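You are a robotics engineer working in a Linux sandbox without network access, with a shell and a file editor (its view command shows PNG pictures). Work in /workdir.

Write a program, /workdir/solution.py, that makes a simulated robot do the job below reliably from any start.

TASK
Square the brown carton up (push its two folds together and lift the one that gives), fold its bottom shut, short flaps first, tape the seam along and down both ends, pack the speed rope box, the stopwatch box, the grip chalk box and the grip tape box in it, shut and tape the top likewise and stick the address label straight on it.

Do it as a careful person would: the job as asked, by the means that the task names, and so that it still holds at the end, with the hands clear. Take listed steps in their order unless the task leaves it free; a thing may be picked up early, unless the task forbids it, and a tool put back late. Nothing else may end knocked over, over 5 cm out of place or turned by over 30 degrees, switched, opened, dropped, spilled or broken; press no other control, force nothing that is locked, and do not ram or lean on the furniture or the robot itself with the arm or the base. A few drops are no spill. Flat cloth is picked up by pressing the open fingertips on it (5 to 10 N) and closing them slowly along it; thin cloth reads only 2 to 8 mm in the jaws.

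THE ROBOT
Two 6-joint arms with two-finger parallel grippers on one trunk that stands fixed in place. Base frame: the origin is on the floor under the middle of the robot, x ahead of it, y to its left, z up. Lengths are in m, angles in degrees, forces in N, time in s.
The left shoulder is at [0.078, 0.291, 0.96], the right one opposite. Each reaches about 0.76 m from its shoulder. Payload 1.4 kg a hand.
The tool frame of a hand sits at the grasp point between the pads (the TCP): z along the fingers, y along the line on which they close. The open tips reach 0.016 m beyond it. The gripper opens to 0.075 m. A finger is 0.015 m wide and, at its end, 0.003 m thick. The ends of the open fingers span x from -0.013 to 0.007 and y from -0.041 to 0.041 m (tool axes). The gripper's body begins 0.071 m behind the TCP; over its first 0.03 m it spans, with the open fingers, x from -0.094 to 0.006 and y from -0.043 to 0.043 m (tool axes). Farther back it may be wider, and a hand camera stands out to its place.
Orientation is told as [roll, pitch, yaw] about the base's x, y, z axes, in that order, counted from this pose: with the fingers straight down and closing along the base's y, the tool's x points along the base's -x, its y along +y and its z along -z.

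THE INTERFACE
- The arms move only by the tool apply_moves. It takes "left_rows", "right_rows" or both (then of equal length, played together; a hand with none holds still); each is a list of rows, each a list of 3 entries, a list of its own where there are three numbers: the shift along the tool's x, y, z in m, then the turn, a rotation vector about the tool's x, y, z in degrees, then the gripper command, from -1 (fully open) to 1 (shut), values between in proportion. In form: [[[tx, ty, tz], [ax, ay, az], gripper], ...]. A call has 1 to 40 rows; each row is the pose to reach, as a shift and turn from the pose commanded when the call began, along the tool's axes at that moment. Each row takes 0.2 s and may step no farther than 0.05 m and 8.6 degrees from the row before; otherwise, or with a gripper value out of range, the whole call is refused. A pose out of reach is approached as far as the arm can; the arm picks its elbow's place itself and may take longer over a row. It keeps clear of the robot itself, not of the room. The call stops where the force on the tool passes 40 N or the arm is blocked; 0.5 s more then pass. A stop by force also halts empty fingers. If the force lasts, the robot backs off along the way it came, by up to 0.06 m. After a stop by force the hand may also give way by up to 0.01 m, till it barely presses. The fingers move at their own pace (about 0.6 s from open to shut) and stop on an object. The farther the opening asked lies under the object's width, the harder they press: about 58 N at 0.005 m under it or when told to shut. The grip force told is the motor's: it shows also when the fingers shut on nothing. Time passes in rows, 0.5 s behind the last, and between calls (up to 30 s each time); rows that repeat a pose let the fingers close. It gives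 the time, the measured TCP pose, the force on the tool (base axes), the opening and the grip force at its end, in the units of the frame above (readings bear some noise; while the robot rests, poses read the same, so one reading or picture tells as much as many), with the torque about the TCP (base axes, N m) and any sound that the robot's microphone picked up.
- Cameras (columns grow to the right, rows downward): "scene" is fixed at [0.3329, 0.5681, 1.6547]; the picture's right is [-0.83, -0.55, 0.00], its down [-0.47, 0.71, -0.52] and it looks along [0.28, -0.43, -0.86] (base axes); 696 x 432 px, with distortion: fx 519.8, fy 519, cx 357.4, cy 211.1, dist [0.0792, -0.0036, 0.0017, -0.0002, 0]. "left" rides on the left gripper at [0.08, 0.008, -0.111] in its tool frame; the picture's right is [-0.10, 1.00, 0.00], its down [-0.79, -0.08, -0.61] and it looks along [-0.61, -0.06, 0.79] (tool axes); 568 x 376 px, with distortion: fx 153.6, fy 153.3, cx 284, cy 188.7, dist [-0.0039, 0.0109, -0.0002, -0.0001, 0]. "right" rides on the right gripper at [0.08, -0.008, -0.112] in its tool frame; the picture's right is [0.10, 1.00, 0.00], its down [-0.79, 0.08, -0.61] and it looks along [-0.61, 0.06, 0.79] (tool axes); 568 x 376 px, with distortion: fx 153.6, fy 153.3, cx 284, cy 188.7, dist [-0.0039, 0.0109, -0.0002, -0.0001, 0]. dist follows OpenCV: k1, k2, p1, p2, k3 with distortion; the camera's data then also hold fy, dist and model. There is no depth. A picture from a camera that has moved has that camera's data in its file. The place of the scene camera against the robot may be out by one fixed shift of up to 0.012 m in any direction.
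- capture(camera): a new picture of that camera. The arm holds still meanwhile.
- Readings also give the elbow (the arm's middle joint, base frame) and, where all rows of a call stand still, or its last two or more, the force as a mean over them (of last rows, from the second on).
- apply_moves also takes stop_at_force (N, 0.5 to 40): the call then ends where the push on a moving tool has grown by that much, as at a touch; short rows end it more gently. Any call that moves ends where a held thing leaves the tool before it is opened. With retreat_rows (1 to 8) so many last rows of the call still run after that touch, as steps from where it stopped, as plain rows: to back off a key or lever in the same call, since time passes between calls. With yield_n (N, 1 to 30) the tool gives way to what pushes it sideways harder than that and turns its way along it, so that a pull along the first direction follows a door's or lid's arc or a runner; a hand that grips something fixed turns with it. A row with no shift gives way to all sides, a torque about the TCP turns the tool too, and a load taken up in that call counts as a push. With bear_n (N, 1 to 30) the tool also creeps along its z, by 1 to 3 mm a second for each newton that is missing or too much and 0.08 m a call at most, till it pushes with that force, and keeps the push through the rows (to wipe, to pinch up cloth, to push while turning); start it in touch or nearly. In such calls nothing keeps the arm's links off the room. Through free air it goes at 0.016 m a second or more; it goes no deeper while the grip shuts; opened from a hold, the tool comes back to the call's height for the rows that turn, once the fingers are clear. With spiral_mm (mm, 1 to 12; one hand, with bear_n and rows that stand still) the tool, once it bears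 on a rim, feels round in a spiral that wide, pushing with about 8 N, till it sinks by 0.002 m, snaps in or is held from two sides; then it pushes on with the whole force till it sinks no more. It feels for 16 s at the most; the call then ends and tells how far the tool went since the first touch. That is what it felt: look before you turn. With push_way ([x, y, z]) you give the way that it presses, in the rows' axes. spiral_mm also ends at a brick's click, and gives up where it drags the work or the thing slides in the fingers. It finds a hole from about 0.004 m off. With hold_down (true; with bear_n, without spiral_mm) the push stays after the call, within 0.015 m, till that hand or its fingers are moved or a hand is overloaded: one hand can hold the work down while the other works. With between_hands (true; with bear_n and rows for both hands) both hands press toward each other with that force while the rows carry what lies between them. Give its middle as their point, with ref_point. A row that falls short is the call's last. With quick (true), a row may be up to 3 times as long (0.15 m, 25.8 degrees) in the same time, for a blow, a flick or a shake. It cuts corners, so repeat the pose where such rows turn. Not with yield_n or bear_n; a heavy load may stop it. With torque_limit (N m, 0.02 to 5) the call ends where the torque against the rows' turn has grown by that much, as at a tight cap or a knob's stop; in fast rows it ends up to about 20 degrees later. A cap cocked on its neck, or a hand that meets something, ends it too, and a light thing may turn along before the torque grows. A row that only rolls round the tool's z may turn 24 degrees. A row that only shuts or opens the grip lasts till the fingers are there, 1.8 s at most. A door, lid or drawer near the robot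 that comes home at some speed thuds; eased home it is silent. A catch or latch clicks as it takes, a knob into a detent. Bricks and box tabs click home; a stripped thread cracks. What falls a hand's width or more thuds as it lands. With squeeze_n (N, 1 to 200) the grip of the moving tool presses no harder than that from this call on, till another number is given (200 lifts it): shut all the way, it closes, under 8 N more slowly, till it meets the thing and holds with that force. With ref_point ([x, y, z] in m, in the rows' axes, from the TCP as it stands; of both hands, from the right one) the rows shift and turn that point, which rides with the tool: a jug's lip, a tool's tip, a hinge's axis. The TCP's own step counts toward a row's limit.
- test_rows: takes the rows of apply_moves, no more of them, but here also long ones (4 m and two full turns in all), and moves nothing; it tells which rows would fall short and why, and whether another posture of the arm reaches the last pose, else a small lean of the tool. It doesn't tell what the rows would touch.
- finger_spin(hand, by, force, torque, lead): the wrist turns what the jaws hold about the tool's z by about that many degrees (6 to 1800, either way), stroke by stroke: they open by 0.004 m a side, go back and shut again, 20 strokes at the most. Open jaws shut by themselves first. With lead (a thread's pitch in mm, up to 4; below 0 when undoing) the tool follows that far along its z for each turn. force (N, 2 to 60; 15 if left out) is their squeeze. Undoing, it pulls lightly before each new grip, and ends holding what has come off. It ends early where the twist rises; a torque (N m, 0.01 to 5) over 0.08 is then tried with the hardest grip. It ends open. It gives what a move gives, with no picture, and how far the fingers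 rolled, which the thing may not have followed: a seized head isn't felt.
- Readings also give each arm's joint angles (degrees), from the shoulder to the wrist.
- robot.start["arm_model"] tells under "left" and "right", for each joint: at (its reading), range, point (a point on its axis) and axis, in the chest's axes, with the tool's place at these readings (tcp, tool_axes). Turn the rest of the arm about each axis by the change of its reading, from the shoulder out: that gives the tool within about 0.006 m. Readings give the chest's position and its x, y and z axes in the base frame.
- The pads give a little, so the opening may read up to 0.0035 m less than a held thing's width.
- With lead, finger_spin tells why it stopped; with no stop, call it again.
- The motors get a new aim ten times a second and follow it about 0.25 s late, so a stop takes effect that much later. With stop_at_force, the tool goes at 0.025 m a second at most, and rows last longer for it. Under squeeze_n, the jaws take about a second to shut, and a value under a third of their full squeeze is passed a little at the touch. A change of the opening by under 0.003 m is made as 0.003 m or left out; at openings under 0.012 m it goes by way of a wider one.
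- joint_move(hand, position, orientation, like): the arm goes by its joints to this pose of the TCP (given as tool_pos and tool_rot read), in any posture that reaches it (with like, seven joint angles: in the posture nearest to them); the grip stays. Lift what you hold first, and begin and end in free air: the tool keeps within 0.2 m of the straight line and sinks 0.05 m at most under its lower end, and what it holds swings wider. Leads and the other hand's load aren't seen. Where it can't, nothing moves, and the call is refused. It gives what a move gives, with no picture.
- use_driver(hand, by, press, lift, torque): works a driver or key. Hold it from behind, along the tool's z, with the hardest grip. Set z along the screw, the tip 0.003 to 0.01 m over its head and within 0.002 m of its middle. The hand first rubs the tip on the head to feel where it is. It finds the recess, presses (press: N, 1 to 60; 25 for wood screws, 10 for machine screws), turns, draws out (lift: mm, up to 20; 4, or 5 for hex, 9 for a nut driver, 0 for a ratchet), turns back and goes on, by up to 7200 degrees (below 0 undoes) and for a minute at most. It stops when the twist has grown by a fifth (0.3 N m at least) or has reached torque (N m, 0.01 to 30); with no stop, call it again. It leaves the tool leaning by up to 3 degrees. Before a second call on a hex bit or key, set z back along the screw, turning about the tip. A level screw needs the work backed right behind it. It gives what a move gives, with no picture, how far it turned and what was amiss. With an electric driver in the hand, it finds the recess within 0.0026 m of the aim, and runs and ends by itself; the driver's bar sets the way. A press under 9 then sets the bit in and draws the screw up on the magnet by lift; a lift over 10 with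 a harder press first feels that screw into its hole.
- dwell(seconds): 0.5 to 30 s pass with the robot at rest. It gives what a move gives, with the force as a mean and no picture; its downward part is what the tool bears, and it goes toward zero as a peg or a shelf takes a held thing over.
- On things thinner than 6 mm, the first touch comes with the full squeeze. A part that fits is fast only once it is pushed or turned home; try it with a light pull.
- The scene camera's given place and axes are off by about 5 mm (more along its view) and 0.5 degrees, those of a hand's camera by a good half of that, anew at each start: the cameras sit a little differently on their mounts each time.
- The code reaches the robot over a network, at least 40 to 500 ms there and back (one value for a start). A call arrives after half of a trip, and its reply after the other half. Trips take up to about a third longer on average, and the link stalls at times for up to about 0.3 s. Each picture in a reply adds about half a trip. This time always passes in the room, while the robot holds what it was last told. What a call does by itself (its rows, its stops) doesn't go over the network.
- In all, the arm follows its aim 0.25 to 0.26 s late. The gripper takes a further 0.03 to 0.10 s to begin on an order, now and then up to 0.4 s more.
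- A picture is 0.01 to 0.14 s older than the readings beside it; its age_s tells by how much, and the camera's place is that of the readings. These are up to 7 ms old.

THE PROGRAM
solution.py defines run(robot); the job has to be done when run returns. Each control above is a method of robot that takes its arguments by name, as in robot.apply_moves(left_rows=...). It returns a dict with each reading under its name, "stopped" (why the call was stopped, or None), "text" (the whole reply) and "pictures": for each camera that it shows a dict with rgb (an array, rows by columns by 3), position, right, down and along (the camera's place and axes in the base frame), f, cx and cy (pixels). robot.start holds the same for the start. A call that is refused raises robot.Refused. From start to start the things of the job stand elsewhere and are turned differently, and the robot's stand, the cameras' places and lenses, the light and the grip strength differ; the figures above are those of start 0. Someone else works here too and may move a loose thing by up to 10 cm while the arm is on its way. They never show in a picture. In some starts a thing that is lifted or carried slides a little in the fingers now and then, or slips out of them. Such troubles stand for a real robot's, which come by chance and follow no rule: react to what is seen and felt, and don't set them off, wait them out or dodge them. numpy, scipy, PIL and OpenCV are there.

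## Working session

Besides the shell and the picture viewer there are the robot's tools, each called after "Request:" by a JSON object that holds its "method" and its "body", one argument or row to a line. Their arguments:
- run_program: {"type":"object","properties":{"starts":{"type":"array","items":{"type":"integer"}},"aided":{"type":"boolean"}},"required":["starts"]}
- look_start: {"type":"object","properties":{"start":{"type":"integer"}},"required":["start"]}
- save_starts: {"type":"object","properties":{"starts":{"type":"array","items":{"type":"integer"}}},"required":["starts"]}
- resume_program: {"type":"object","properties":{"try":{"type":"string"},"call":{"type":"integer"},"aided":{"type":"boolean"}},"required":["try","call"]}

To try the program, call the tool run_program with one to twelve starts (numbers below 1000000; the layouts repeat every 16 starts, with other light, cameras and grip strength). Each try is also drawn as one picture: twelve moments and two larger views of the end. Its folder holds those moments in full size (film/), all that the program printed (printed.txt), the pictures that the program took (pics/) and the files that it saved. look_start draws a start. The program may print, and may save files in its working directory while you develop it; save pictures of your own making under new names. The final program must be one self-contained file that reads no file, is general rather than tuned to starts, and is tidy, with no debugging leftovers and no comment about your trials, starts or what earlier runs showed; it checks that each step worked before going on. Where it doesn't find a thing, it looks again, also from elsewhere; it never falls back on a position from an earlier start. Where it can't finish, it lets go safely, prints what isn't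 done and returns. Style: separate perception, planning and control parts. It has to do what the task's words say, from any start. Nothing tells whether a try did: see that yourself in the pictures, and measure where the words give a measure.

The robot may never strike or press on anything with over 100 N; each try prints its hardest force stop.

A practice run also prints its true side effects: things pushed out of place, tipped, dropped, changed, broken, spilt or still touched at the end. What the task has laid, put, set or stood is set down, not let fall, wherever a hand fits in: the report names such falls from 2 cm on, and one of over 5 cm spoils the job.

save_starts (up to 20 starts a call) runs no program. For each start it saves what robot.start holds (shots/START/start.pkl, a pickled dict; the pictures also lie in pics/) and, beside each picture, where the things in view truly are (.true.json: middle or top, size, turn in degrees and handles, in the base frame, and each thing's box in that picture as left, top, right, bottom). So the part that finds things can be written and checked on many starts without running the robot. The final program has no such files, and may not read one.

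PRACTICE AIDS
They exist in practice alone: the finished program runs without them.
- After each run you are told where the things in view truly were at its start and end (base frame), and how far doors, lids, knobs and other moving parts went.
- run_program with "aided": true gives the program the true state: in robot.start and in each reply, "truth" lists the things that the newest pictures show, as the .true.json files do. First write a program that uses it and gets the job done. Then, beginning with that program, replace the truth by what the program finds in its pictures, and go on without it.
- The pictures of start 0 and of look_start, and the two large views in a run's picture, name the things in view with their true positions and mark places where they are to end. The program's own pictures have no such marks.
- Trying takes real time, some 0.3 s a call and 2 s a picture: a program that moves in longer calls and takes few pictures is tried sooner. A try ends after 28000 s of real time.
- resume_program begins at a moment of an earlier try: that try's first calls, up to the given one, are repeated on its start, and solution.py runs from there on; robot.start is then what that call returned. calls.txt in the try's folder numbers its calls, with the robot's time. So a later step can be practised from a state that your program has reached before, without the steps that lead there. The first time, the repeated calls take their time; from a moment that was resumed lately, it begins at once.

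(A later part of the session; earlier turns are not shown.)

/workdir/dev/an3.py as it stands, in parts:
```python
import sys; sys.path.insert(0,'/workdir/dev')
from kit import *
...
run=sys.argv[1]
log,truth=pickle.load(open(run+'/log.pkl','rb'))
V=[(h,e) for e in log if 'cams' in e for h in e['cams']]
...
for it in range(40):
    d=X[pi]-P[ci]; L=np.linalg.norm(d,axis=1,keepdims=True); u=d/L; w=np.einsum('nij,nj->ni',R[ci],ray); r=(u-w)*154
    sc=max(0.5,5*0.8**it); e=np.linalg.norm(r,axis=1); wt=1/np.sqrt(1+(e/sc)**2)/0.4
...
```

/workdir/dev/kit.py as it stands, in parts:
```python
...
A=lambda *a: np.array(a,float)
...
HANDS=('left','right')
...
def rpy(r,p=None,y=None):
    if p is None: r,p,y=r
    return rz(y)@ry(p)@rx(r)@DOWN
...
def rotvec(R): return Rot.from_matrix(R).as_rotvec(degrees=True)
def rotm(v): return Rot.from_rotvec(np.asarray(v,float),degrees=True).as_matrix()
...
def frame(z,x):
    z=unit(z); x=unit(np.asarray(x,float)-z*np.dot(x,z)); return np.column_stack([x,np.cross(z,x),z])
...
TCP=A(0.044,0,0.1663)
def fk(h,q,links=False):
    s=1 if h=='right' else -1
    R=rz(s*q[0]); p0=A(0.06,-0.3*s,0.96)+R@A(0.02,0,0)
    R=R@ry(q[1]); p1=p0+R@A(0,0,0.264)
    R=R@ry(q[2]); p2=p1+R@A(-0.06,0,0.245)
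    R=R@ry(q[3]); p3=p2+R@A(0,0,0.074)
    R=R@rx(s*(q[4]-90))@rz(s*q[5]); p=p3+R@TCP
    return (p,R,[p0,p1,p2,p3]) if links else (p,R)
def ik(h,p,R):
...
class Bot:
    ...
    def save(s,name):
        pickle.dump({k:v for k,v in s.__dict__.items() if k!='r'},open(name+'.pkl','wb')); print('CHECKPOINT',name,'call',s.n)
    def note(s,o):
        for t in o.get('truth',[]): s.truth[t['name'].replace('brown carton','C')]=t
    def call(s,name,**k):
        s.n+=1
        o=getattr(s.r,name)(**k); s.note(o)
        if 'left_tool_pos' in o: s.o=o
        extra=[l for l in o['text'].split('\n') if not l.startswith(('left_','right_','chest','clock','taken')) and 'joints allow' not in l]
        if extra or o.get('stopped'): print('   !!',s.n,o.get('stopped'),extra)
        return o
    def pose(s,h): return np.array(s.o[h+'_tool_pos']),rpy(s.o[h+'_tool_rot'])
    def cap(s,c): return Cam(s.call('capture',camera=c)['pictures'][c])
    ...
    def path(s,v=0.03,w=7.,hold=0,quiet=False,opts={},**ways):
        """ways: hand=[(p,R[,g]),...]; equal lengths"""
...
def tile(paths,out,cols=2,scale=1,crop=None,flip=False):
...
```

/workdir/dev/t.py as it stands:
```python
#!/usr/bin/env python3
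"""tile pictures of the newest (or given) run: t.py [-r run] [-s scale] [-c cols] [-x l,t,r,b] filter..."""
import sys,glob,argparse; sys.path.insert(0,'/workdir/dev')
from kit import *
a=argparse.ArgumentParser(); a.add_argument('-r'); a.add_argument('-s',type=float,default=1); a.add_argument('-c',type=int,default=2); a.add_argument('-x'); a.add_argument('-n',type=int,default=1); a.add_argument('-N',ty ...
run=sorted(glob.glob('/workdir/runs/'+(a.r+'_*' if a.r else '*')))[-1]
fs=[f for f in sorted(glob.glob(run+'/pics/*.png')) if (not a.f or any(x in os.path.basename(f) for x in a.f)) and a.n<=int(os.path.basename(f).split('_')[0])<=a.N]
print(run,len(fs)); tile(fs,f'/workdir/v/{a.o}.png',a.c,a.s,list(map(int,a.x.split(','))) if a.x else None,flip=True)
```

```bash
cd /workdir; cat > dev/an4.py <<'E'
import sys; sys.path.insert(0,'/workdir/dev')
from kit import *
from scipy.optimize import least_squares
V,P,R,cnt,X=pickle.load(open(sys.argv[1]+'/ba.pkl','rb'))
log,truth=pickle.load(open(sys.argv[1]+'/log.pkl','rb'))
def jac(h,q):
    p,Rr=fk(h,q); J=np.zeros((6,6))
    for i in range(6):
        d=q.copy(); d[i]+=1e-3; p2,R2=fk(h,d); J[:3,i]=(p2-p)/np.radians(1e-3); J[3:,i]=rotvec(R2@Rr.T)/1e-3
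    return J
def pot(h,q):
    p,Rr,L=fk(h,q,True); return 9.81*(1.3*(L[0][2]+L[1][2])/2+1.0*(L[1][2]+L[2][2])/2+0.45*L[2][2]+0.4*L[3][2]+0.7*(L[3]+Rr@A(0.01,0,0.06))[2])
def grav(h,q): return np.array([(pot(h,q+np.eye(6)[i]*1e-2)-pot(h,q))/np.radians(1e-2) for i in range(6)])
D=[]
for k,(h,e) in enumerate(V):
    o=e.get('o2',e['o']); p,Rr=A(*o[h+'_tool_pos']),rpy(o[h+'_tool_rot']); q=ik(h,p,Rr); c=e['cams'][h]
    if 'o2' not in e: continue
    D.append(dict(h=h,q=q,mp=Rr.T@(c.p-p),mR=Rr.T@c.R,g=grav(h,q),e=np.sign(ik(h,*e['cmd'][h])-q),P=P[k],R=R[k],cnt=cnt[k]))
for h in HANDS:
    mp=np.median([d['mp'] for d in D if d['h']==h],0); mR=Rot.from_matrix([d['mR'] for d in D if d['h']==h]).mean().as_matrix(); print(h,mp,mR.T.ravel())
    for d in D:
        if d['h']==h: d['mp'],d['mR']=mp,mR
def model(x,use):
    G=x[:7]; out=[]
    for d in D:
        y=x[7:].reshape(2,-1)[HANDS.index(d['h'])]
        dq=y[:6]+use[0]*y[12:18]*d['g']+use[1]*y[18:24]*d['e']+use[2]*y[24:30]*np.tanh(d['g']/0.05)+use[3]*(y[30:36]*np.sin(np.radians(d['q']-A(0,20,90,50,90,0))))
        p,Rr=fk(d['h'],d['q']+dq); cp=p+Rr@(d['mp']+y[6:9]/1e3); cR=Rr@rotm(y[9:12])@d['mR']
        Pw=rotm(G[3:6])@(d['P']-A(0.4,0,0.9))*(1+G[6]/100)+A(0.4,0,0.9)+G[:3]/1e3; Rw=rotm(G[3:6])@d['R']
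        out.append(np.r_[(cp-Pw)*1e3,rotvec(cR@Rw.T)*4])
    return np.array(out)
sig=np.r_[[20]*3,[3]*3,3,np.tile(np.r_[[3]*6,[3]*3,[.5]*3,[0.3,0.3,0.3,1,1,1],[1]*6,[1]*6,[2]*6],2)]
for use in ([0,0,0,0],[1,0,0,0],[0,1,0,0],[1,0,1,0],[0,0,0,1],[1,1,1,0],[1,1,1,1]):
    s=least_squares(lambda x:np.r_[model(x,use).ravel(),x/sig],np.zeros(len(sig)),loss='soft_l1',max_nfev=12)
    r=model(s.x,use); print(use,'rms mm',np.round(r[:,:3].std(0),2),'deg',np.round(r[:,3:].std(0)/4,2),'G',np.round(s.x[:7],1))
    if use in ([0,0,0,0],[1,1,1,1],[1,1,1,0]):
        for y in s.x[7:].reshape(2,-1): print('   ',*np.round(y.reshape(-1,6),2))
E
time python3 dev/an4.py runs/005_start9
```

```text
left [ 0.0808  0.0071 -0.1132] [-0.0964  0.9953 -0.0006 -0.7878 -0.0767 -0.6111 -0.6083 -0.0585  0.7915]
right [ 0.0797 -0.0083 -0.1121] [ 0.0988  0.9951 -0.0007 -0.7876  0.0778 -0.6113 -0.6082  0.061   0.7914]
[0, 0, 0, 0] rms mm [0.52 0.96 0.69] deg [0.16 0.18 0.15] G [-2.5  9.8 -4.4  0.2  1.3 -0.6  1.1]
    [-1.47  1.01 -0.09  1.16 -3.13 -3.66] [ 0.28  0.77 -1.49  0.1  -0.29  0.02] [-0. -0.  0.  0.  0. -0.] [-0. -0.  0.  0. -0.  0.] [-0. -0. -0. -0. -0.  0.] [ 0.  0.  0. -0.  0. -0.]
    [ 0.13  0.4   0.51 -0.82 -0.62  1.62] [-1.01  3.21 -1.89 -0.03 -0.02 -0.09] [0. 0. 0. 0. 0. 0.] [0. 0. 0. 0. 0. 0.] [0. 0. 0. 0. 0. 0.] [0. 0. 0. 0. 0. 0.]
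[1, 0, 0, 0] rms mm [0.47 0.88 0.68] deg [0.11 0.15 0.14] G [-3.4  8.7 -2.9  0.2  1.4 -0.7  1.1]
[0, 1, 0, 0] rms mm [0.43 0.54 0.67] deg [0.15 0.15 0.1 ] G [-2.5 10.1 -3.9  0.3  1.3 -0.6  1.1]
[1, 0, 1, 0] rms mm [0.77 1.25 1.1 ] deg [0.17 0.17 0.15] G [-0.6  2.6 -0.7  0.1  0.9 -1.3  0.8]
[0, 0, 0, 1] rms mm [0.45 0.85 0.61] deg [0.09 0.11 0.14] G [-4.4  9.6 -4.3  0.2  1.6 -0.6  0.7]
[1, 1, 1, 0] rms mm [0.52 0.7  0.82] deg [0.12 0.13 0.1 ] G [-1.8  5.5 -1.4  0.1  1.1 -1.   0.9]
    [-0.89  0.62 -0.94  1.34 -3.21 -3.47] [-0.71  0.76 -0.39 -0.04 -0.39 -0.  ] [-0.   -0.02 -0.11 -0.31 -0.33  0.01] [-0.14 -0.03 -0.05 -0.1  -0.04 -0.06] [-0.   -0.25  0.5  -0.21 -0.12  0.04] [ 0. -0.  0. -0. -0. -0.]
    [-0.37 -0.48  0.63 -0.56 -0.59  1.97] [-0.55  2.   -1.73  0.01 -0.08 -0.62] [ 0.   -0.06  0.09 -0.45 -0.03  0.  ] [-0.15 -0.03 -0.03 -0.03 -0.09 -0.03] [ 0.    0.18 -0.33 -0.05  0.01 -0.  ] [0. 0. 0. 0. 0. 0.]
[1, 1, 1, 1] rms mm [0.71 0.72 0.99] deg [0.19 0.18 0.13] G [-0.8  2.3 -0.5  0.1  0.9 -1.4  0.8]
    [-0.5   0.52 -0.76  1.23 -3.67 -2.89] [-0.76  0.62 -0.29 -0.45 -0.37  0.74] [ 0.   -0.05  0.   -0.27 -0.18  0.02] [-0.13 -0.05  0.02  0.03 -0.06 -0.06] [-0.   -0.4   0.58 -0.22 -0.03  0.4 ] [-0.83 -0.72 -0.05  0.06 -0.47 -0.19]
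    [-0.87 -0.28  0.45 -0.53 -0.59  2.06] [-0.35  1.65 -0.69  0.06 -0.1  -0.69] [-0.    0.03 -0.01 -0.31  0.03 -0.01] [-0.16 -0.07 -0.09 -0.08 -0.11 -0.04] [ 0.    0.21 -0.34 -0.07  0.09 -0.24] [ 0.55  0.64 -0.35 -0.4  -0.08  0.05]
real	0m29.212s
user	0m36.468s
sys	0m0.144s
```

```bash
cd /workdir; mkdir -p dev/src; cat > dev/src/00_geometry.py <<'E'
import cv2
import numpy as np
from scipy.optimize import least_squares
from scipy.spatial.transform import Rotation

# =====================================================================================
# Geometry: rotations, the arms' kinematics, cameras
# =====================================================================================

HANDS = ("left", "right")
X, Y, Z = np.eye(3)
FINGERS_DOWN = np.diag([-1.0, 1.0, -1.0])


class Failed(Exception):
    """A step that could not be done or confirmed."""


def vec(*values):
    return np.array(values, float)


def unit(v):
    return np.asarray(v, float) / np.linalg.norm(v)


def wrap(angle, period=360.0):
    return (angle + period / 2) % period - period / 2


def cosd(angle):
    return np.cos(np.radians(angle))


def sind(angle):
    return np.sin(np.radians(angle))


def atand(y, x):
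    return np.degrees(np.arctan2(y, x))


def rx(a):
    c, s = cosd(a), sind(a)
    return np.array([[1, 0, 0], [0, c, -s], [0, s, c]])


def ry(a):
    c, s = cosd(a), sind(a)
    return np.array([[c, 0, s], [0, 1, 0], [-s, 0, c]])


def rz(a):
    c, s = cosd(a), sind(a)
    return np.array([[c, -s, 0], [s, c, 0], [0, 0, 1]])


def rotation(rotvec):
    return cv2.Rodrigues(np.radians(np.asarray(rotvec, float)))[0]


def rotvec(R):
    return Rotation.from_matrix(R).as_rotvec(degrees=True)


def from_rpy(roll, pitch, yaw):
    return rz(yaw) @ ry(pitch) @ rx(roll) @ FINGERS_DOWN


def to_rpy(R):
    return Rotation.from_matrix(R @ FINGERS_DOWN).as_euler("xyz", degrees=True)


def axes(z, x):
    """The rotation with this z axis whose x axis lies nearest to x."""
    z = unit(z)
    x = unit(np.asarray(x, float) - z * np.dot(x, z))
    return np.column_stack([x, np.cross(z, x), z])


class Pose:
    """A rigid frame: position p and rotation R."""

    def __init__(self, p, R=np.eye(3)):
        self.p, self.R = np.array(p, float), np.array(R, float)

    def __matmul__(self, other):
        return Pose(self.p + self.R @ other.p, self.R @ other.R)

    def __add__(self, shift):
        return Pose(self.p + shift, self.R)

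    def inverse(self):
        return Pose(-self.R.T @ self.p, self.R.T)

    def at(self, *point):
        """Local points (one as three numbers, or an array of them) in the outer frame."""
        return self.p + np.asarray(point[0] if len(point) == 1 else point, float) @ self.R.T

    def local(self, points):
        return (np.asarray(points, float) - self.p) @ self.R

    def blend(self, other, t):
        return Pose(self.p + t * (other.p - self.p), self.R @ rotation(t * rotvec(self.R.T @ other.R)))

    def gap(self, other):
        """Distance and angle to another pose."""
        return np.linalg.norm(other.p - self.p), np.linalg.norm(rotvec(self.R.T @ other.R))

    @property
    def yaw(self):
        return atand(self.R[1, 0], self.R[0, 0])


class Arm:
    """Kinematics of one arm, with its calibration. Joint vectors are readings, in degrees."""

    LOW = vec(-148, -88, 17, -88, 2, -118)
    HIGH = vec(173, 118, 175, 88, 178, 118)
    UPPER, FORE, WRIST = 0.264, vec(-0.06, 0, 0.245), 0.074
    TOOL = vec(0.044, 0, 0.1663)

    def __init__(self, name):
        self.name = name
        self.side = 1 if name == "right" else -1
        self.base = vec(0.06, -0.3 * self.side, 0.96)
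        self.offsets = np.zeros(6)
        self.mount = None

    def chain(self, q):
        """Shoulder, elbow and the two wrist points, and the tool's pose, at these joint angles."""
        s = self.side
        R = rz(s * q[0])
        shoulder = self.base + 0.02 * R[:, 0]
        R = R @ ry(q[1])
        elbow = shoulder + self.UPPER * R[:, 2]
        R = R @ ry(q[2])
        wrist = elbow + R @ self.FORE
        R = R @ ry(q[3])
        cuff = wrist + self.WRIST * R[:, 2]
        R = R @ rx(s * (q[4] - 90)) @ rz(s * q[5])
        return [shoulder, elbow, wrist, cuff], Pose(cuff + R @ self.TOOL, R)

    def solve(self, pose):
        """Joint angles of the elbow-up posture at this pose, or None if it is too far."""
        s = self.side
        w = pose.p - pose.R @ self.TOOL - self.base
        turn = atand(w[1], w[0])
        M = rz(-turn) @ pose.R
        swing = np.degrees(np.arcsin(np.clip(-M[1, 2], -1, 1)))
        pitch = atand(M[0, 2], M[2, 2])
        N = (ry(pitch) @ rx(swing)).T @ M
        r = np.hypot(w[0], w[1]) - 0.02 - self.WRIST * sind(pitch)
        z = w[2] - self.WRIST * cosd(pitch)
        fore = np.linalg.norm(self.FORE)
        c = (r * r + z * z - self.UPPER ** 2 - fore ** 2) / (2 * self.UPPER * fore)
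        if abs(c) > 1:
            return None
        bend = np.degrees(np.arccos(c))
        lift = atand(r, z) - atand(fore * sind(bend), self.UPPER + fore * cosd(bend))
        elbow = bend - atand(self.FORE[0], self.FORE[2])
        return vec(s * turn, lift, elbow, wrap(pitch - lift - elbow), 90 + s * swing, s * atand(N[1, 0], N[0, 0]))

    def nominal(self, q):
        return self.chain(q)[1]

    def tool(self, q):
        """Where the tool truly is at these readings."""
        return self.nominal(q + self.offsets)

    def joints(self, pose):
        """The readings at which the tool truly is at this pose, or None."""
        q = self.solve(pose)
        return None if q is None else q - self.offsets

    def margin(self, pose):
        """Degrees left to the nearest joint limit; negative if the pose is out of reach."""
        q = self.joints(pose)
        return -99.0 if q is None else min((q - self.LOW).min(), (self.HIGH - q).min())


class View:
    """A picture with its camera."""

    def __init__(self, picture, name, joints=None):
        self.name, self.joints = name, joints
        self.rgb = np.ascontiguousarray(picture["rgb"], np.uint8)
        u, _, v = np.linalg.svd(np.column_stack([picture["right"], picture["down"], picture["along"]]))
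        self.pose = Pose(picture["position"], u @ v)
        self.K = np.array([[picture["f"], 0, picture["cx"]], [0, picture.get("fy", picture["f"]), picture["cy"]], [0, 0, 1]])
        self.dist = np.array(picture.get("dist", [0] * 5), float)

    def project(self, points):
        """Pixels of these points; those far off the camera's axis come out far off the picture."""
        c = self.pose.local(points)
        ahead = c[..., 2] > 0.35 * np.linalg.norm(c, axis=-1)
        x, y = np.moveaxis(c[..., :2] / np.where(ahead, c[..., 2], 1.0)[..., None], -1, 0)
        k1, k2, p1, p2, k3 = self.dist
        r = x * x + y * y
        gain = 1 + r * (k1 + r * (k2 + r * k3))
        u = x * gain + 2 * p1 * x * y + p2 * (r + 2 * x * x)
        v = y * gain + p1 * (r + 2 * y * y) + 2 * p2 * x * y
        pixels = np.stack([u * self.K[0, 0] + self.K[0, 2], v * self.K[1, 1] + self.K[1, 2]], -1)
        return np.where(ahead[..., None], pixels, -1e4)

    def bearings(self, pixels):
        """Unit rays of these pixels in the camera's own frame."""
        points = np.asarray(pixels, float).reshape(-1, 1, 2)
        n = cv2.undistortPointsIter(points, self.K, self.dist, None, None, (3, 40, 1e-7)).reshape(-1, 2)
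        rays = np.column_stack([n, np.ones(len(n))])
        return rays / np.linalg.norm(rays, axis=1, keepdims=True)

    def on_level(self, pixels, z):
        rays = self.bearings(pixels) @ self.pose.R.T
        return self.pose.p + rays * ((z - self.pose.p[2]) / rays[:, 2])[:, None]
E
cat > dev/src/10_calibration.py <<'E'


# =====================================================================================
# Perception: calibration of the arms from what their cameras see
# =====================================================================================

def gripper_mask(view, arm, opening):
    """True on the pixels of a hand camera that the hand itself covers."""
    camera = View.__new__(View)
    camera.pose, camera.K, camera.dist = arm.mount, view.K, view.dist
    mask = np.zeros(view.rgb.shape[:2], np.uint8)
    solids = [[(x, y, z) for x in (-0.09, -0.002) for y in (-0.05, 0.05) for z in (-0.072, -0.1)],
              [(x, y, z) for x in (-0.075, -0.012) for y in (-0.032, 0.032) for z in (-0.09, -0.16)]]
    for s in (-1, 1):
        inner = s * opening / 2
        solids.append([(x, inner + s * y, 0.017) for x in (-0.008, 0.008) for y in (0, 0.004)]
                      + [(x, inner + s * y, -0.072) for x in (-0.07, 0.002) for y in (0, 0.028)])
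    for solid in solids:
        cv2.fillConvexPoly(mask, cv2.convexHull(np.round(camera.project(np.array(solid))).astype(np.int32)), 1)
    return cv2.dilate(mask, np.ones((5, 5), np.uint8)) > 0


def find_features(view):
    """Bearings and descriptors of a picture's SIFT features."""
    gray = cv2.cvtColor(view.rgb, cv2.COLOR_RGB2GRAY)
    sift = cv2.SIFT_create(1200, 4, 0.015, 10, 1.2, True)
    points, descriptors = sift.detectAndCompute(gray, (~view.hidden).astype(np.uint8))
    if len(points) < 10:
        return np.zeros((0, 3)), np.zeros((0, 128), np.float32)
    return view.bearings([k.pt for k in points]), np.sqrt(descriptors / descriptors.sum(1, keepdims=True))


def match_features(views, most=60):
    """Rows of (view, view, bearing, bearing) for the features that two pictures share."""
    features = [find_features(view) for view in views]
    rng = np.random.default_rng(0)
    rows = []
    for i, (rays_i, descriptors_i) in enumerate(features):
        for j, (rays_j, descriptors_j) in enumerate(features[:i]):
            if min(len(rays_i), len(rays_j)) == 0 or views[i].pose.gap(views[j].pose)[0] < 0.03:
                continue
            likeness = descriptors_i @ descriptors_j.T
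            a, b = np.arange(len(rays_i)), likeness.argmax(1)
            mutual = likeness.argmax(0)[b] == a
            best = likeness[a, b]
            likeness[a, b] = 0
            a = a[mutual & (1 - best < 0.55 * (1 - likeness.max(1)))]
            if len(a) >= 8:
                rows += [(i, j, *rays_i[k], *rays_j[b[k]]) for k in rng.permutation(a)[:most]]
    return np.array(rows).reshape(-1, 8)


def calibrate_arms(arms, views):
    """Sets the joint offsets and camera mounts under which all pictures agree with each other.

    Returns the number of feature pairs that agree."""
    matches = match_features(views)
    first, second = matches[:, 0].astype(int), matches[:, 1].astype(int)
    mounts = {name: arm.mount for name, arm in arms.items()}
    spread = np.r_[np.tile([0.7, 0.8, 0.8, 2.0, 2.5, 2.5] + [0.002] * 3 + [0.25] * 3, 2),
                   np.tile([0.0006] * 3 + [0.12] * 3, len(views))]

    def mount(x, name):
        own = x[12 * HANDS.index(name):]
        return Pose(mounts[name].p + own[6:9], rotation(own[9:12]) @ mounts[name].R)

    def camera(x, k):
        name, slack = views[k].name, x[24 + 6 * k:30 + 6 * k]
        pose = arms[name].nominal(views[k].joints + x[12 * HANDS.index(name):][:6]) @ mount(x, name)
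        return Pose(pose.p + slack[:3], rotation(slack[3:]) @ pose.R)

    x = np.zeros(len(spread))
    for scale in np.r_[np.geomspace(0.06, 0.003, 12), [0.003] * 6]:
        poses = [camera(x, k) for k in range(len(views))]
        motion = np.zeros((len(views), 6, len(x)))
        for k, view in enumerate(views):
            for n in (*(12 * HANDS.index(view.name) + np.arange(12)), *(24 + 6 * k + np.arange(6))):
                moved = camera(x + 0.01 * spread * (np.arange(len(x)) == n), k)
                motion[k, :, n] = 100 * np.r_[moved.p - poses[k].p, np.radians(rotvec(moved.R @ poses[k].R.T))]
        p, R = np.array([c.p for c in poses]), np.array([c.R for c in poses])
        a = np.einsum("nij,nj->ni", R[first], matches[:, 2:5])
        b = np.einsum("nij,nj->ni", R[second], matches[:, 5:8])
        base = p[second] - p[first]
        normal, at_a, at_b = np.cross(a, b), np.cross(b, base), np.cross(base, a)
        size = np.sqrt((at_a ** 2).sum(1) + (at_b ** 2).sum(1))
        error = (normal * base).sum(1) / size
        along = normal - base * ((normal * base).sum(1) / (base ** 2).sum(1))[:, None]
        J = np.zeros((len(matches), len(views), 6))
        J[np.arange(len(matches)), first] = np.hstack([-along, np.cross(a, at_a)]) / size[:, None]
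        J[np.arange(len(matches)), second] = np.hstack([along, np.cross(b, at_b)]) / size[:, None]
        J = J.reshape(len(matches), -1) @ motion.reshape(-1, len(x))
        weight = 1 / (1 + (error / scale) ** 2) ** 2 / (2 * scale) ** 2
        x -= spread * np.linalg.solve(J.T @ (J * weight[:, None]) + np.eye(len(x)), J.T @ (weight * error) + x / spread)
    for name, arm in arms.items():
        arm.offsets, arm.mount = x[12 * HANDS.index(name):][:6].copy(), mount(x, name)
    for k, view in enumerate(views):
        view.pose = camera(x, k)
    return int((abs(error) < 0.005).sum())
E
cat > dev/src/30_control.py <<'E'


# =====================================================================================
# Control: motion of the two hands
# =====================================================================================

OPEN, SHUT, MAX_OPENING = -1.0, 1.0, 0.075


def grip_for(opening):
    return float(np.clip(1 - 2 * opening / MAX_OPENING, OPEN, SHUT))


class Hands:
    """Moves the hands along paths of true poses, making up for the joints' offsets and friction."""

    FRICTION = vec(0.43, 1.05, 1.0, 1.0, 0.9, 0.9)

    def __init__(self, robot):
        self.robot = robot
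        self.reading = robot.start
        self.arms = {name: Arm(name) for name in HANDS}
        self.sent = {name: self.read_pose(name) for name in HANDS}
        self.aim = {name: self.joints(name) for name in HANDS}
        self.lead = {name: np.zeros(6) for name in HANDS}
        self.grip = {name: OPEN for name in HANDS}
        for name, arm in self.arms.items():
            arm.mount = self.sent[name].inverse() @ View(robot.start["pictures"][name], name).pose

    # ---- readings

    def call(self, control, **arguments):
        reply = getattr(self.robot, control)(**arguments)
        if "left_tool_pos" in reply:
            self.reading = reply
        return reply

    def read_pose(self, hand):
        return Pose(self.reading[hand + "_tool_pos"], from_rpy(*self.reading[hand + "_tool_rot"]))

    def joints(self, hand):
        return np.delete(np.array(self.reading[hand + "_joint angles"], float), 2)

    def pose(self, hand):
        """Where the tool truly is."""
        return self.arms[hand].tool(self.joints(hand))

    def target(self, hand):
        """Where the tool was last told to be."""
        return self.arms[hand].tool(self.aim[hand])

    def opening(self, hand):
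        return self.reading[hand + "_width"]

    def look(self, camera):
        view = View(self.call("capture", camera=camera)["pictures"][camera], camera)
        view.hidden = np.zeros(view.rgb.shape[:2], bool)
        if camera in HANDS:
            view.joints = self.joints(camera)
            view.pose = self.pose(camera) @ self.arms[camera].mount
            view.hidden = gripper_mask(view, self.arms[camera], self.opening(camera))
        return view

    # ---- motion

    def play(self, tracks, rest=1, **options):
        """Plays tracks of (joints, grip), one entry a row, for one hand or both together."""
        rows = {}
        for hand, track in tracks.items():
            arm, last, lead = self.arms[hand], self.aim[hand], self.lead[hand]
            rows[hand] = []
            for q, grip in track + track[-1:] * rest:
                lead = np.clip(lead + 4 * (q - last), -self.FRICTION, self.FRICTION)
                rows[hand].append((arm.nominal(np.clip(q + lead, arm.LOW - 0.5 * (np.arange(6) == 2) + 0.3, arm.HIGH - 0.3)), grip))
                last = q
            self.aim[hand], self.lead[hand] = last, lead
        steps, last = [], {hand: self.sent[hand] for hand in tracks}
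        for row in zip(*rows.values()):
            gaps = np.array([last[hand].gap(pose) for hand, (pose, _) in zip(tracks, row)])
            parts = int((gaps / (0.048, 8.3)).max()) + 1
            steps += [{hand: (last[hand].blend(pose, k / parts), grip) for hand, (pose, grip) in zip(tracks, row)}
                      for k in range(1, parts + 1)]
            last = {hand: pose for hand, (pose, _) in zip(tracks, row)}
        for begin in range(0, len(steps), 40):
            arguments = {}
            for hand in tracks:
                back = self.sent[hand].inverse()
                moves = [(back @ step[hand][0], step[hand][1]) for step in steps[begin:begin + 40]]
                arguments[hand + "_rows"] = [[move.p.tolist(), rotvec(move.R).tolist(), float(grip)] for move, grip in moves]
                self.sent[hand], self.grip[hand] = steps[begin:begin + 40][-1][hand]
            reply = self.call("apply_moves", **arguments, **options)
            if reply["stopped"] or "out of reach" in reply["text"]:
                for hand in tracks:
                    self.resync(hand)
                return False
        return True

    def resync(self, hand):
        """Makes the commanded pose known again after a call that ended early."""
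        q, pose = self.joints(hand), self.read_pose(hand)
        try:
            self.call("joint_move", hand=hand, position=pose.p.tolist(), orientation=to_rpy(pose.R).tolist(),
                      like=np.insert(q, 2, 0).tolist())
        except self.robot.Refused:
            pass
        self.sent[hand], self.aim[hand], self.lead[hand] = pose, q, np.zeros(6)

    def follow(self, speed=0.12, spin=30.0, rest=1, curved=False, options=None, **paths):
        """Moves through waypoints, given per hand as poses or (pose, grip); both hands keep in step.

        Legs are straight, or with `curved` straight in joint space. None stands for the pose before."""
        tracks = {hand: [] for hand in paths}
        state = {hand: (self.target(hand), self.aim[hand], self.grip[hand]) for hand in paths}
        for waypoints in zip(*paths.values()):
            goal, count = {}, 1
            for hand, waypoint in zip(paths, waypoints):
                pose, grip = waypoint if isinstance(waypoint, tuple) else (waypoint, state[hand][2])
                pose = pose or state[hand][0]
                goal[hand] = (pose, self.reach(hand, pose), grip)
                distance, angle = state[hand][0].gap(pose)
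                travel = abs(goal[hand][1] - state[hand][1]).max()
                count = max(count, int(np.ceil(max(distance / speed, angle / spin, travel / (1.5 * spin)) / 0.2 - 1e-3)))
            for hand in paths:
                (a, qa, _), (b, qb, grip) = state[hand], goal[hand]
                tracks[hand] += [(qa + t * (qb - qa) if curved else self.reach(hand, a.blend(b, t)), grip)
                                 for t in np.arange(1, count + 1) / count]
            state = goal
        return self.play(tracks, rest, **(options or {}))

    def reach(self, hand, pose):
        arm = self.arms[hand]
        if arm.margin(pose) < -2:
            raise Failed(f"the {hand} hand cannot reach {np.round(pose.p, 3).tolist()}")
        return arm.joints(pose)

    def move(self, hand, *waypoints, **settings):
        return self.follow(**{hand: waypoints}, **settings)

    def shift(self, hand, by, **settings):
        return self.move(hand, self.target(hand) + by, **settings)

    def set_grip(self, hand, grip, squeeze=None):
        return self.move(hand, (None, grip), rest=5, options={"squeeze_n": squeeze} if squeeze else None)
E
cat > dev/src/60_job.py <<'E'


# =====================================================================================
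# The job
# =====================================================================================

# Joint angles of the right arm for the survey; the left arm mirrors them by taking the same.
SURVEY = [(5, 10, 85, 80, 90, 0), (-20, 25, 70, 65, 55, 50), (-25, 5, 110, 30, 115, 10), (0, -15, 125, 50, 60, -45),
          (10, 35, 45, 80, 75, -85), (22, 0, 100, 75, 70, -20), (25, 15, 95, 35, 65, 35), (-5, 35, 55, 80, 120, 80),
          (-30, -10, 115, 65, 130, 25), (0, 45, 35, 85, 90, 0), (15, -20, 125, 70, 95, 10)]


def survey(hands):
    """Looks at the table from many postures and calibrates the arms on these pictures."""
    views = []
    for posture in SURVEY:
        hands.follow(speed=0.2, spin=40, rest=4, curved=True,
                     **{hand: [hands.arms[hand].tool(vec(*posture))] for hand in HANDS})
        views += [hands.look(hand) for hand in HANDS]
    agreeing = calibrate_arms(hands.arms, views)
    print("agree", agreeing)
    return views
E
cat > dev/dk.py <<'E'
"""development kit: the solution's parts plus tracing, checkpoints and truth"""
import glob,pickle,os,sys,json,time,types
if 'sol' not in sys.modules:
    sol=types.ModuleType('sol'); sys.modules['sol']=sol
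    for f in sorted(glob.glob('/workdir/dev/src/*.py')): exec(compile(open(f).read(),f,'exec'),sol.__dict__)
import sol
from sol import *
np.set_printoptions(precision=4,suppress=True,linewidth=200)
A=vec
TR={}; N=[0]
def note(o):
    for t in o.get('truth',[]): TR[t['name'].replace('brown carton','C')]=dict(t,n=N[0])
_call=Hands.call
def call(s,control,**k):
    N[0]+=1
    o=_call(s,control,**k); note(o)
    extra=[l for l in o['text'].split('\n') if not l.startswith(('left_','right_','chest','clock','taken')) and 'joints allow' not in l]
    if extra or o.get('stopped'): print('   !!',N[0],control,o.get('stopped'),extra)
    return o
Hands.call=call
def show(H,*hs,tag=''):
    for h in hs or HANDS:
        p,t=H.pose(h),H.target(h)
        print(f"#{N[0]} t={H.reading['clock']} {tag} {h[0]} {np.round(p.p,3)} err {np.round((p.p-t.p)*1e3,1)} dq {np.round(H.joints(h)-H.aim[h],1)} F {H.reading[h+'_ft_force']} w {H.opening(h)}")
def carton(tag=''):
    c=TR.get('C',{})
    print(f'   [{tag}]',c.get('centre'),c.get('size'),c.get('yaw'),c.get('tilt'),'' if c.get('n')==N[0] else '(old)',' '.join(f"{''.join(w[0] for w in k.split()[1:])}={t['now']:.0f}{'' if t['n']==N[0] else '?'}" for k,t in sorted(TR.items()) if 'now' in t))
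def save(name,H,**extra):
    r=H.robot; H.robot=None
    pickle.dump((H,N[0],TR,extra),open(name+'.pkl','wb')); H.robot=r
    print('CHECKPOINT',name,'call',N[0])
def load(robot,run,name):
    H,n,tr,extra=pickle.load(open(sorted(glob.glob(f'/workdir/runs/{run}_*'))[-1]+f'/{name}.pkl','rb'))
    H.robot=robot; N[0]=n; TR.update(tr)
    if robot: H.reading=robot.start
    return H,extra
def fresh(robot,start):
    H=Hands(robot); note(robot.start)
    for h,(o,m) in pickle.load(open(f'/workdir/dev/cal/{start}.pkl','rb')).items(): H.arms[h].offsets=o; H.arms[h].mount=m
    return H
def ortho(view,x0,x1,y0,y1,z,res=0.001):
    Yy,Xx=np.meshgrid(np.arange(y1,y0,-res),np.arange(x1,x0,-res))
    uv=view.project(np.stack([Xx,Yy,np.full_like(Xx,z)],-1)).astype(np.float32)
    return cv2.remap(view.rgb,uv[...,0],uv[...,1],cv2.INTER_CUBIC)
def tile(ims,out,cols=2,scale=1):
    ims=[cv2.resize(np.ascontiguousarray(i[...,::-1]),None,fx=scale,fy=scale,interpolation=cv2.INTER_CUBIC if scale>=1 else cv2.INTER_AREA) for i in ims]
    H=max(i.shape[0] for i in ims); W=max(i.shape[1] for i in ims); rows=-(-len(ims)//cols)
    o=np.zeros((rows*H,cols*W,3),np.uint8)
    for k,i in enumerate(ims): o[k//cols*H:k//cols*H+i.shape[0],k%cols*W:k%cols*W+i.shape[1]]=i
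    cv2.imwrite(out,o)
E
python3 - <<'E'
import sys; sys.path.insert(0,'/workdir/dev')
from dk import *
a=Arm('right')
for q in SURVEY:
    p=a.tool(A(*q)); cam=p@Pose([0.08,0,-0.112]); al=p.R@A(-.61,.06,.79)
    print(q,np.round(p.p,2),np.round(to_rpy(p.R)),np.round(cam.p,2),np.round(al,2))
E
```

```text
(5, 10, 85, 80, 90, 0) [ 0.35 -0.27  1.02] [-0. -5.  5.] [ 0.26 -0.28  1.12] [ 0.67  0.12 -0.73]
(-20, 25, 70, 65, 55, 50) [ 0.5  -0.33  1.05] [ 38.  11. -60.] [ 0.41 -0.31  1.15] [ 0.71 -0.15 -0.69]
(-25, 5, 110, 30, 115, 10) [ 0.38 -0.52  0.96] [-18. -39. -37.] [ 0.3  -0.42  1.  ] [ 0.66 -0.72 -0.22]
(0, -15, 125, 50, 60, -45) [ 0.31 -0.24  0.96] [  6. -35.  48.] [ 0.24 -0.35  1.  ] [ 0.52  0.81 -0.29]
(10, 35, 45, 80, 75, -85) [ 0.54 -0.22  1.05] [-19. -16. 100.] [ 0.52 -0.33  1.13] [ 0.06  0.82 -0.57]
(22, 0, 100, 75, 70, -20) [ 0.28 -0.17  1.  ] [ 17. -11.  41.] [ 0.22 -0.26  1.09] [ 0.37  0.71 -0.6 ]
(25, 15, 95, 35, 65, 35) [ 0.41 -0.03  0.99] [ 40. -16.  -8.] [ 0.3  -0.09  1.05] [ 0.81  0.44 -0.38]
(-5, 35, 55, 80, 120, 80) [ 0.5  -0.38  1.  ] [  6. -31. -89.] [ 0.49 -0.26  1.05] [ 0.15 -0.92 -0.35]
(-30, -10, 115, 65, 130, 25) [ 0.21 -0.49  1.  ] [-34. -25. -51.] [ 0.19 -0.37  1.05] [ 0.23 -0.9  -0.37]
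(0, 45, 35, 85, 90, 0) [ 0.52 -0.3   1.  ] [  0. -15.   0.] [ 0.41 -0.3   1.09] [ 0.79  0.06 -0.61]
(15, -20, 125, 70, 95, 10) [ 0.22 -0.27  0.96] [-4. -6.  5.] [ 0.12 -0.27  1.06] [ 0.68  0.06 -0.73]
```

```bash
cd /workdir; mkdir -p dev/cal; python3 - <<'E'
import re
s=open('dev/src/60_job.py').read()
a=s.index('SURVEY = ['); b=s.index('def survey')
s=s[:a]+'''SURVEY = [(5, 10, 85, 80, 90, 0), (-20, 35, 75, 60, 55, 10), (-15, 15, 115, 25, 110, -35), (0, -10, 130, 55, 65, -45),
          (15, 45, 55, 80, 80, -85), (28, 20, 100, 75, 100, -10), (20, 35, 90, 35, 85, 45), (5, 45, 65, 75, 120, 80),
          (-25, 10, 115, 65, 125, -10), (-5, 55, 40, 85, 85, -15), (15, -15, 120, 75, 90, 10)]


'''+s[b:]
open('dev/src/60_job.py','w').write(s)
E
python3 - <<'E'
import sys; sys.path.insert(0,'/workdir/dev')
from dk import *
a=Arm('right')
for q in SURVEY:
    p=a.tool(A(*q)); cam=p@Pose([0.08,0,-0.112]); al=p.R@A(-.61,.06,.79)
    print(q,np.round(p.p,2),np.round(to_rpy(p.R)),np.round(cam.p,2),np.round(al,2))
E
cat > solution.py <<'E'
import sys; sys.path.insert(0,'/workdir/dev')
from dk import *
def run(robot):
    H=Hands(robot); note(robot.start); views=[]; E=[]
    for posture in SURVEY:
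        H.follow(speed=0.2,spin=40,rest=4,curved=True,**{h:[H.arms[h].tool(vec(*posture))] for h in HANDS})
        E+=[H.joints(h)-H.aim[h] for h in HANDS]
        views+=[H.look(h) for h in HANDS]
    print('rms',np.sqrt(np.mean(np.square(E),0)))
    save('survey',H,views=views,scene=H.look('scene'))
    t=time.time(); print(calibrate_arms(H.arms,views),time.time()-t)
    for h in HANDS: print(H.arms[h].offsets)
    pickle.dump({h:(H.arms[h].offsets,H.arms[h].mount) for h in HANDS},open('/workdir/dev/cal/'+os.getcwd().split('start')[-1]+'.pkl','wb'))
E
```

```text
(5, 10, 85, 80, 90, 0) [ 0.35 -0.27  1.02] [-0. -5.  5.] [ 0.26 -0.28  1.12] [ 0.67  0.12 -0.73]
(-20, 35, 75, 60, 55, 10) [ 0.48 -0.35  0.94] [ 36.  -4. -28.] [ 0.38 -0.36  1.02] [ 0.82  0.14 -0.56]
(-15, 15, 115, 25, 110, -35) [ 0.4  -0.48  0.89] [-30. -10.  18.] [ 0.29 -0.45  0.97] [ 0.79 -0.1  -0.6 ]
(0, -10, 130, 55, 65, -45) [ 0.27 -0.26  0.91] [ 15. -21.  43.] [ 0.2  -0.36  0.98] [ 0.43  0.76 -0.48]
(15, 45, 55, 80, 80, -85) [ 0.5  -0.2   0.92] [  1. -10. 100.] [ 0.52 -0.29  1.01] [-0.2   0.71 -0.67]
(28, 20, 100, 75, 100, -10) [ 0.3  -0.22  0.92] [-7. 16. 38.] [ 0.25 -0.23  1.05] [ 0.31  0.19 -0.93]
(20, 35, 90, 35, 85, 45) [ 0.48 -0.1   0.85] [ 18. -11. -26.] [ 0.37 -0.09  0.94] [ 0.79 -0.05 -0.61]
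(5, 45, 65, 75, 120, 80) [ 0.49 -0.31  0.88] [-11. -28. -71.] [ 0.47 -0.19  0.94] [ 0.21 -0.89 -0.4 ]
(-25, 10, 115, 65, 125, -10) [ 0.22 -0.49  0.93] [-33.  16. -17.] [ 0.19 -0.41  1.05] [ 0.28 -0.48 -0.83]
(-5, 55, 40, 85, 85, -15) [ 0.5  -0.34  0.91] [ 5. -1. 10.] [ 0.42 -0.36  1.02] [ 0.6   0.23 -0.77]
(15, -15, 120, 75, 90, 10) [ 0.21 -0.25  0.97] [ 0. -0.  5.] [ 0.13 -0.26  1.08] [ 0.6   0.11 -0.79]
```

Request:
{"method": "run_program", "body": {
  "starts": [9,4],
  "aided": true
}}

```text
start 9: the program ran to its end; ended at 43 s after 34 calls; force stops 0; side effects: none; picture: runs/006_start9/film.png
truly, at the start (base frame, m): brown carton middle [0.385, 0.005, 0.724], turned -90.0 degrees; speed rope box middle [0.447, 0.346, 0.738], turned 101.0 degrees; brown carton inside top [0.343, 0.005, 0.8], turned -90.0 degrees; stopwatch box middle [0.315, 0.2, 0.734], turned 3.0 degrees; grip chalk box middle [0.476, 0.181, 0.738], turned 15.0 degrees; grip tape box middle [0.598, 0.126, 0.737], turned -85.0 degrees; address label middle [0.586, -0.26, 0.795], turned -90.0 degrees; red tape gun middle [0.414, -0.426, 0.749], turned 10.0 degrees; brown carton left bottom flap middle [0.303, 0.03, 0.73], turned to 0.0 degrees (shut 90.0, open 0.0); brown carton left wall middle [0.385, 0.03, 0.73], turned to 2.0 degrees (shut 90.0, open 0.0); brown carton front bottom flap middle [0.299, 0.005, 0.724], turned to 0.0 degrees (shut 90.0, open 0.0); brown carton left top flap middle [0.467, 0.03, 0.73], turned to 0.0 degrees (shut 90.0, open 0.0); brown carton front top flap middle [0.471, 0.005, 0.724], turned to 0.0 degrees (shut 90.0, open 0.0); brown carton right bottom flap middle [0.303, -0.17, 0.726], turned to -0.0 degrees (shut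 90.0, open 0.0); game ball middle [0.305, -0.715, 0.733], turned 90.0 degrees; brown carton right wall middle [0.385, -0.17, 0.726], turned to 2.0 degrees (shut 90.0, open 0.0)
truly, at the end (base frame, m): brown carton middle [0.385, 0.005, 0.724], turned -90.0 degrees; speed rope box middle [0.447, 0.346, 0.738], turned 101.0 degrees; brown carton inside top [0.343, 0.005, 0.8], turned -90.0 degrees; stopwatch box middle [0.315, 0.2, 0.734], turned 3.0 degrees; grip chalk box middle [0.476, 0.181, 0.738], turned 15.0 degrees; grip tape box middle [0.598, 0.126, 0.737], turned -85.0 degrees; address label middle [0.586, -0.26, 0.795], turned -90.0 degrees; brown carton back bottom flap middle [0.299, -0.145, 0.733], turned to 0.0 degrees (shut 90.0, open 0.0); brown carton back wall middle [0.385, -0.145, 0.733], turned to 178.0 degrees (shut 90.0, open 0.0); brown carton left bottom flap middle [0.303, 0.03, 0.73], turned to 0.0 degrees (shut 90.0, open 0.0); red tape gun middle [0.414, -0.426, 0.749], turned 10.0 degrees; brown carton front bottom flap middle [0.299, 0.005, 0.724], turned to 0.0 degrees (shut 90.0, open 0.0); brown carton back top flap middle [0.471, -0.145, 0.733], turned to 0.0 degrees (shut 90.0, open 0.0); brown carton left wall middle [0.385, 0.03, 0.73], turned to 2.0 degrees (shut 90.0, open 0.0); brown carton left top flap middle [0.467, 0.03, 0.73], turned to 0.0 degrees (shut 90.0, open 0.0); brown carton front top flap middle [0.471, 0.005, 0.724], turned to 0.0 degrees (shut 90.0, open 0.0)
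truly, parts that move: brown carton left bottom flap turns from 90 (shut) to 0 (open) degrees: 0 at the start, 0 to 0 on the way, 0 at the end; brown carton left wall turns from 90 (shut) to 0 (open) degrees: 2 at the start, 2 to 2 on the way, 2 at the end; brown carton front bottom flap turns from 90 (shut) to 0 (open) degrees: 0 at the start, 0 to 0 on the way, 0 at the end; brown carton left top flap turns from 90 (shut) to 0 (open) degrees: 0 at the start, 0 to 0 on the way, 0 at the end; brown carton front top flap turns from 90 (shut) to 0 (open) degrees: 0 at the start, 0 to 0 on the way, 0 at the end; brown carton right bottom flap turns from 90 (shut) to 0 (open) degrees: -0 at the start, -0 to -0 on the way, -0 at the end; brown carton right wall turns from 90 (shut) to 0 (open) degrees: 2 at the start, 2 to 2 on the way, 2 at the end; brown carton back wall turns from 90 (shut) to 0 (open) degrees: 178 at the start, 178 to 178 on the way, 178 at the end
rms [0.2276 0.3699 0.2365 0.3444 0.2594 0.2185]
CHECKPOINT survey call 34
1182 2.044830083847046
[-0.8121  0.7866 -0.299   0.8849 -3.1108 -3.2857]
[ 0.0231  0.6377  0.294  -1.019  -0.773   1.7244]

start 4: the program ran to its end; ended at 37 s after 34 calls; force stops 0; side effects: none; picture: runs/006_start4/film.png
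truly, at the start (base frame, m): brown carton middle [0.519, -0.117, 0.724], turned -96.0 degrees; speed rope box middle [0.462, 0.234, 0.738], turned -10.0 degrees; brown carton inside top [0.477, -0.112, 0.8], turned -96.0 degrees; stopwatch box middle [0.499, 0.11, 0.734], turned 5.0 degrees; grip chalk box middle [0.677, 0.211, 0.738], turned -171.0 degrees; grip tape box middle [0.669, 0.11, 0.737], turned -22.0 degrees; address label middle [0.768, -0.39, 0.795], turned -82.0 degrees; red tape gun middle [0.551, -0.494, 0.749], turned 6.0 degrees; brown carton right bottom flap middle [0.42, -0.283, 0.726], turned to -0.0 degrees (shut 90.0, open 0.0); game ball middle [0.455, -0.815, 0.733], turned 90.0 degrees; brown carton back bottom flap middle [0.418, -0.257, 0.733], turned to 0.0 degrees (shut 90.0, open 0.0); brown carton back wall middle [0.504, -0.266, 0.733], turned to 178.0 degrees (shut 90.0, open 0.0); bearing clip middle [0.455, -0.879, 0.729], turned -90.0 degrees; rod grip middle [0.545, -0.842, 0.73], turned -32.0 degrees; brown carton back top flap middle [0.59, -0.275, 0.733], turned to 0.0 degrees (shut 90.0, open 0.0)
truly, at the end (base frame, m): brown carton middle [0.519, -0.117, 0.724], turned -96.0 degrees; speed rope box middle [0.462, 0.234, 0.738], turned -10.0 degrees; brown carton inside top [0.477, -0.112, 0.8], turned -96.0 degrees; stopwatch box middle [0.499, 0.11, 0.734], turned 5.0 degrees; grip chalk box middle [0.677, 0.211, 0.738], turned -171.0 degrees; grip tape box middle [0.669, 0.11, 0.737], turned -22.0 degrees; address label middle [0.768, -0.39, 0.795], turned -82.0 degrees; brown carton back bottom flap middle [0.418, -0.257, 0.733], turned to 0.0 degrees (shut 90.0, open 0.0); brown carton front bottom flap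 middle [0.433, -0.108, 0.724], turned to 0.0 degrees (shut 90.0, open 0.0); brown carton left bottom flap middle [0.44, -0.083, 0.73], turned to 0.0 degrees (shut 90.0, open 0.0); brown carton back wall middle [0.504, -0.266, 0.733], turned to 178.0 degrees (shut 90.0, open 0.0); brown carton left wall middle [0.522, -0.092, 0.73], turned to 2.0 degrees (shut 90.0, open 0.0); brown carton back top flap middle [0.59, -0.275, 0.733], turned to 0.0 degrees (shut 90.0, open 0.0)
truly, parts that move: brown carton right bottom flap turns from 90 (shut) to 0 (open) degrees: -0 at the start, -0 to -0 on the way, -0 at the end; brown carton back bottom flap turns from 90 (shut) to 0 (open) degrees: 0 at the start, 0 to 0 on the way, 0 at the end; brown carton back wall turns from 90 (shut) to 0 (open) degrees: 178 at the start, 178 to 178 on the way, 178 at the end; brown carton back top flap turns from 90 (shut) to 0 (open) degrees: 0 at the start, 0 to 0 on the way, 0 at the end; brown carton front bottom flap turns from 90 (shut) to 0 (open) degrees: 0 at the start, 0 to 0 on the way, 0 at the end; brown carton left bottom flap turns from 90 (shut) to 0 (open) degrees: 0 at the start, 0 to 0 on the way, 0 at the end; brown carton left wall turns from 90 (shut) to 0 (open) degrees: 2 at the start, 2 to 2 on the way, 2 at the end; brown carton front top flap turns from 90 (shut) to 0 (open) degrees: 0 at the start, 0 to 0 on the way, 0 at the end
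rms [0.3045 0.4354 0.6216 0.5103 0.2393 0.2637]
CHECKPOINT survey call 34
459 1.9407942295074463
[-0.2405  0.4054 -0.2184 -2.057  -0.618  -0.3475]
[-0.0993  0.7061 -0.3773 -2.5674 -1.4116 -0.1223]
```

```bash
cd /workdir
cat > solution.py <<'E'
import sys; sys.path.insert(0,'/workdir/dev')
from dk import *
def tip(p,R): return Pose(np.asarray(p)-0.016*R[:,2],R)
def run(robot):
    H=fresh(robot,9); C=Pose(TR['C']['centre'],rz(TR['C']['yaw'])); C.p[2]=0.722
    RL=from_rpy(-35,-10,0); RR=from_rpy(35,-10,0)
    H.follow(curved=True,left=[(tip(C.at(-0.115,0,0.12),RL),SHUT)],right=[(tip(C.at(0.275,0,0.12),RR),SHUT)])
    H.follow(left=[tip(C.at(-0.115,0,0.02),RL)],right=[tip(C.at(0.275,0,0.02),RR)],rest=3); show(H)
    H.follow(left=[tip(C.at(-0.115,0,-0.003),RL)],right=[tip(C.at(0.275,0,-0.003),RR)],speed=0.03,rest=3); show(H)
    H.look('left');H.look('right');H.look('scene'); carton()
    H.follow(left=[tip(C.at(-0.10,0,-0.003),RL)],right=[tip(C.at(0.25,0,-0.001),RR)],speed=0.03,rest=3); show(H)
    H.look('scene'); carton()
    H.follow(right=[tip(C.at(0.235,0,0.0),RR)],speed=0.03,rest=3); show(H)
    H.look('right');H.look('scene'); carton()
    def arc(a,r=0.125): return tip(C.at(0.1+r*cosd(a)+0.005*sind(a),0,r*sind(a)),from_rpy(35+a*0.25,-10,0))
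    last=0
    for a in (15,30,60,90):
        H.follow(right=[arc(x) for x in np.linspace(last,a,4)[1:]],speed=0.05,rest=2); show(H); last=a
        H.look('scene'); carton()
    save('sq',H,C=C)
    H.shift('right',A(0,-0.12,0.0)); H.look('scene'); carton('rel')
    H.call('dwell',seconds=5); H.look('scene'); carton('rel')
E
```

```text
(no output)
```

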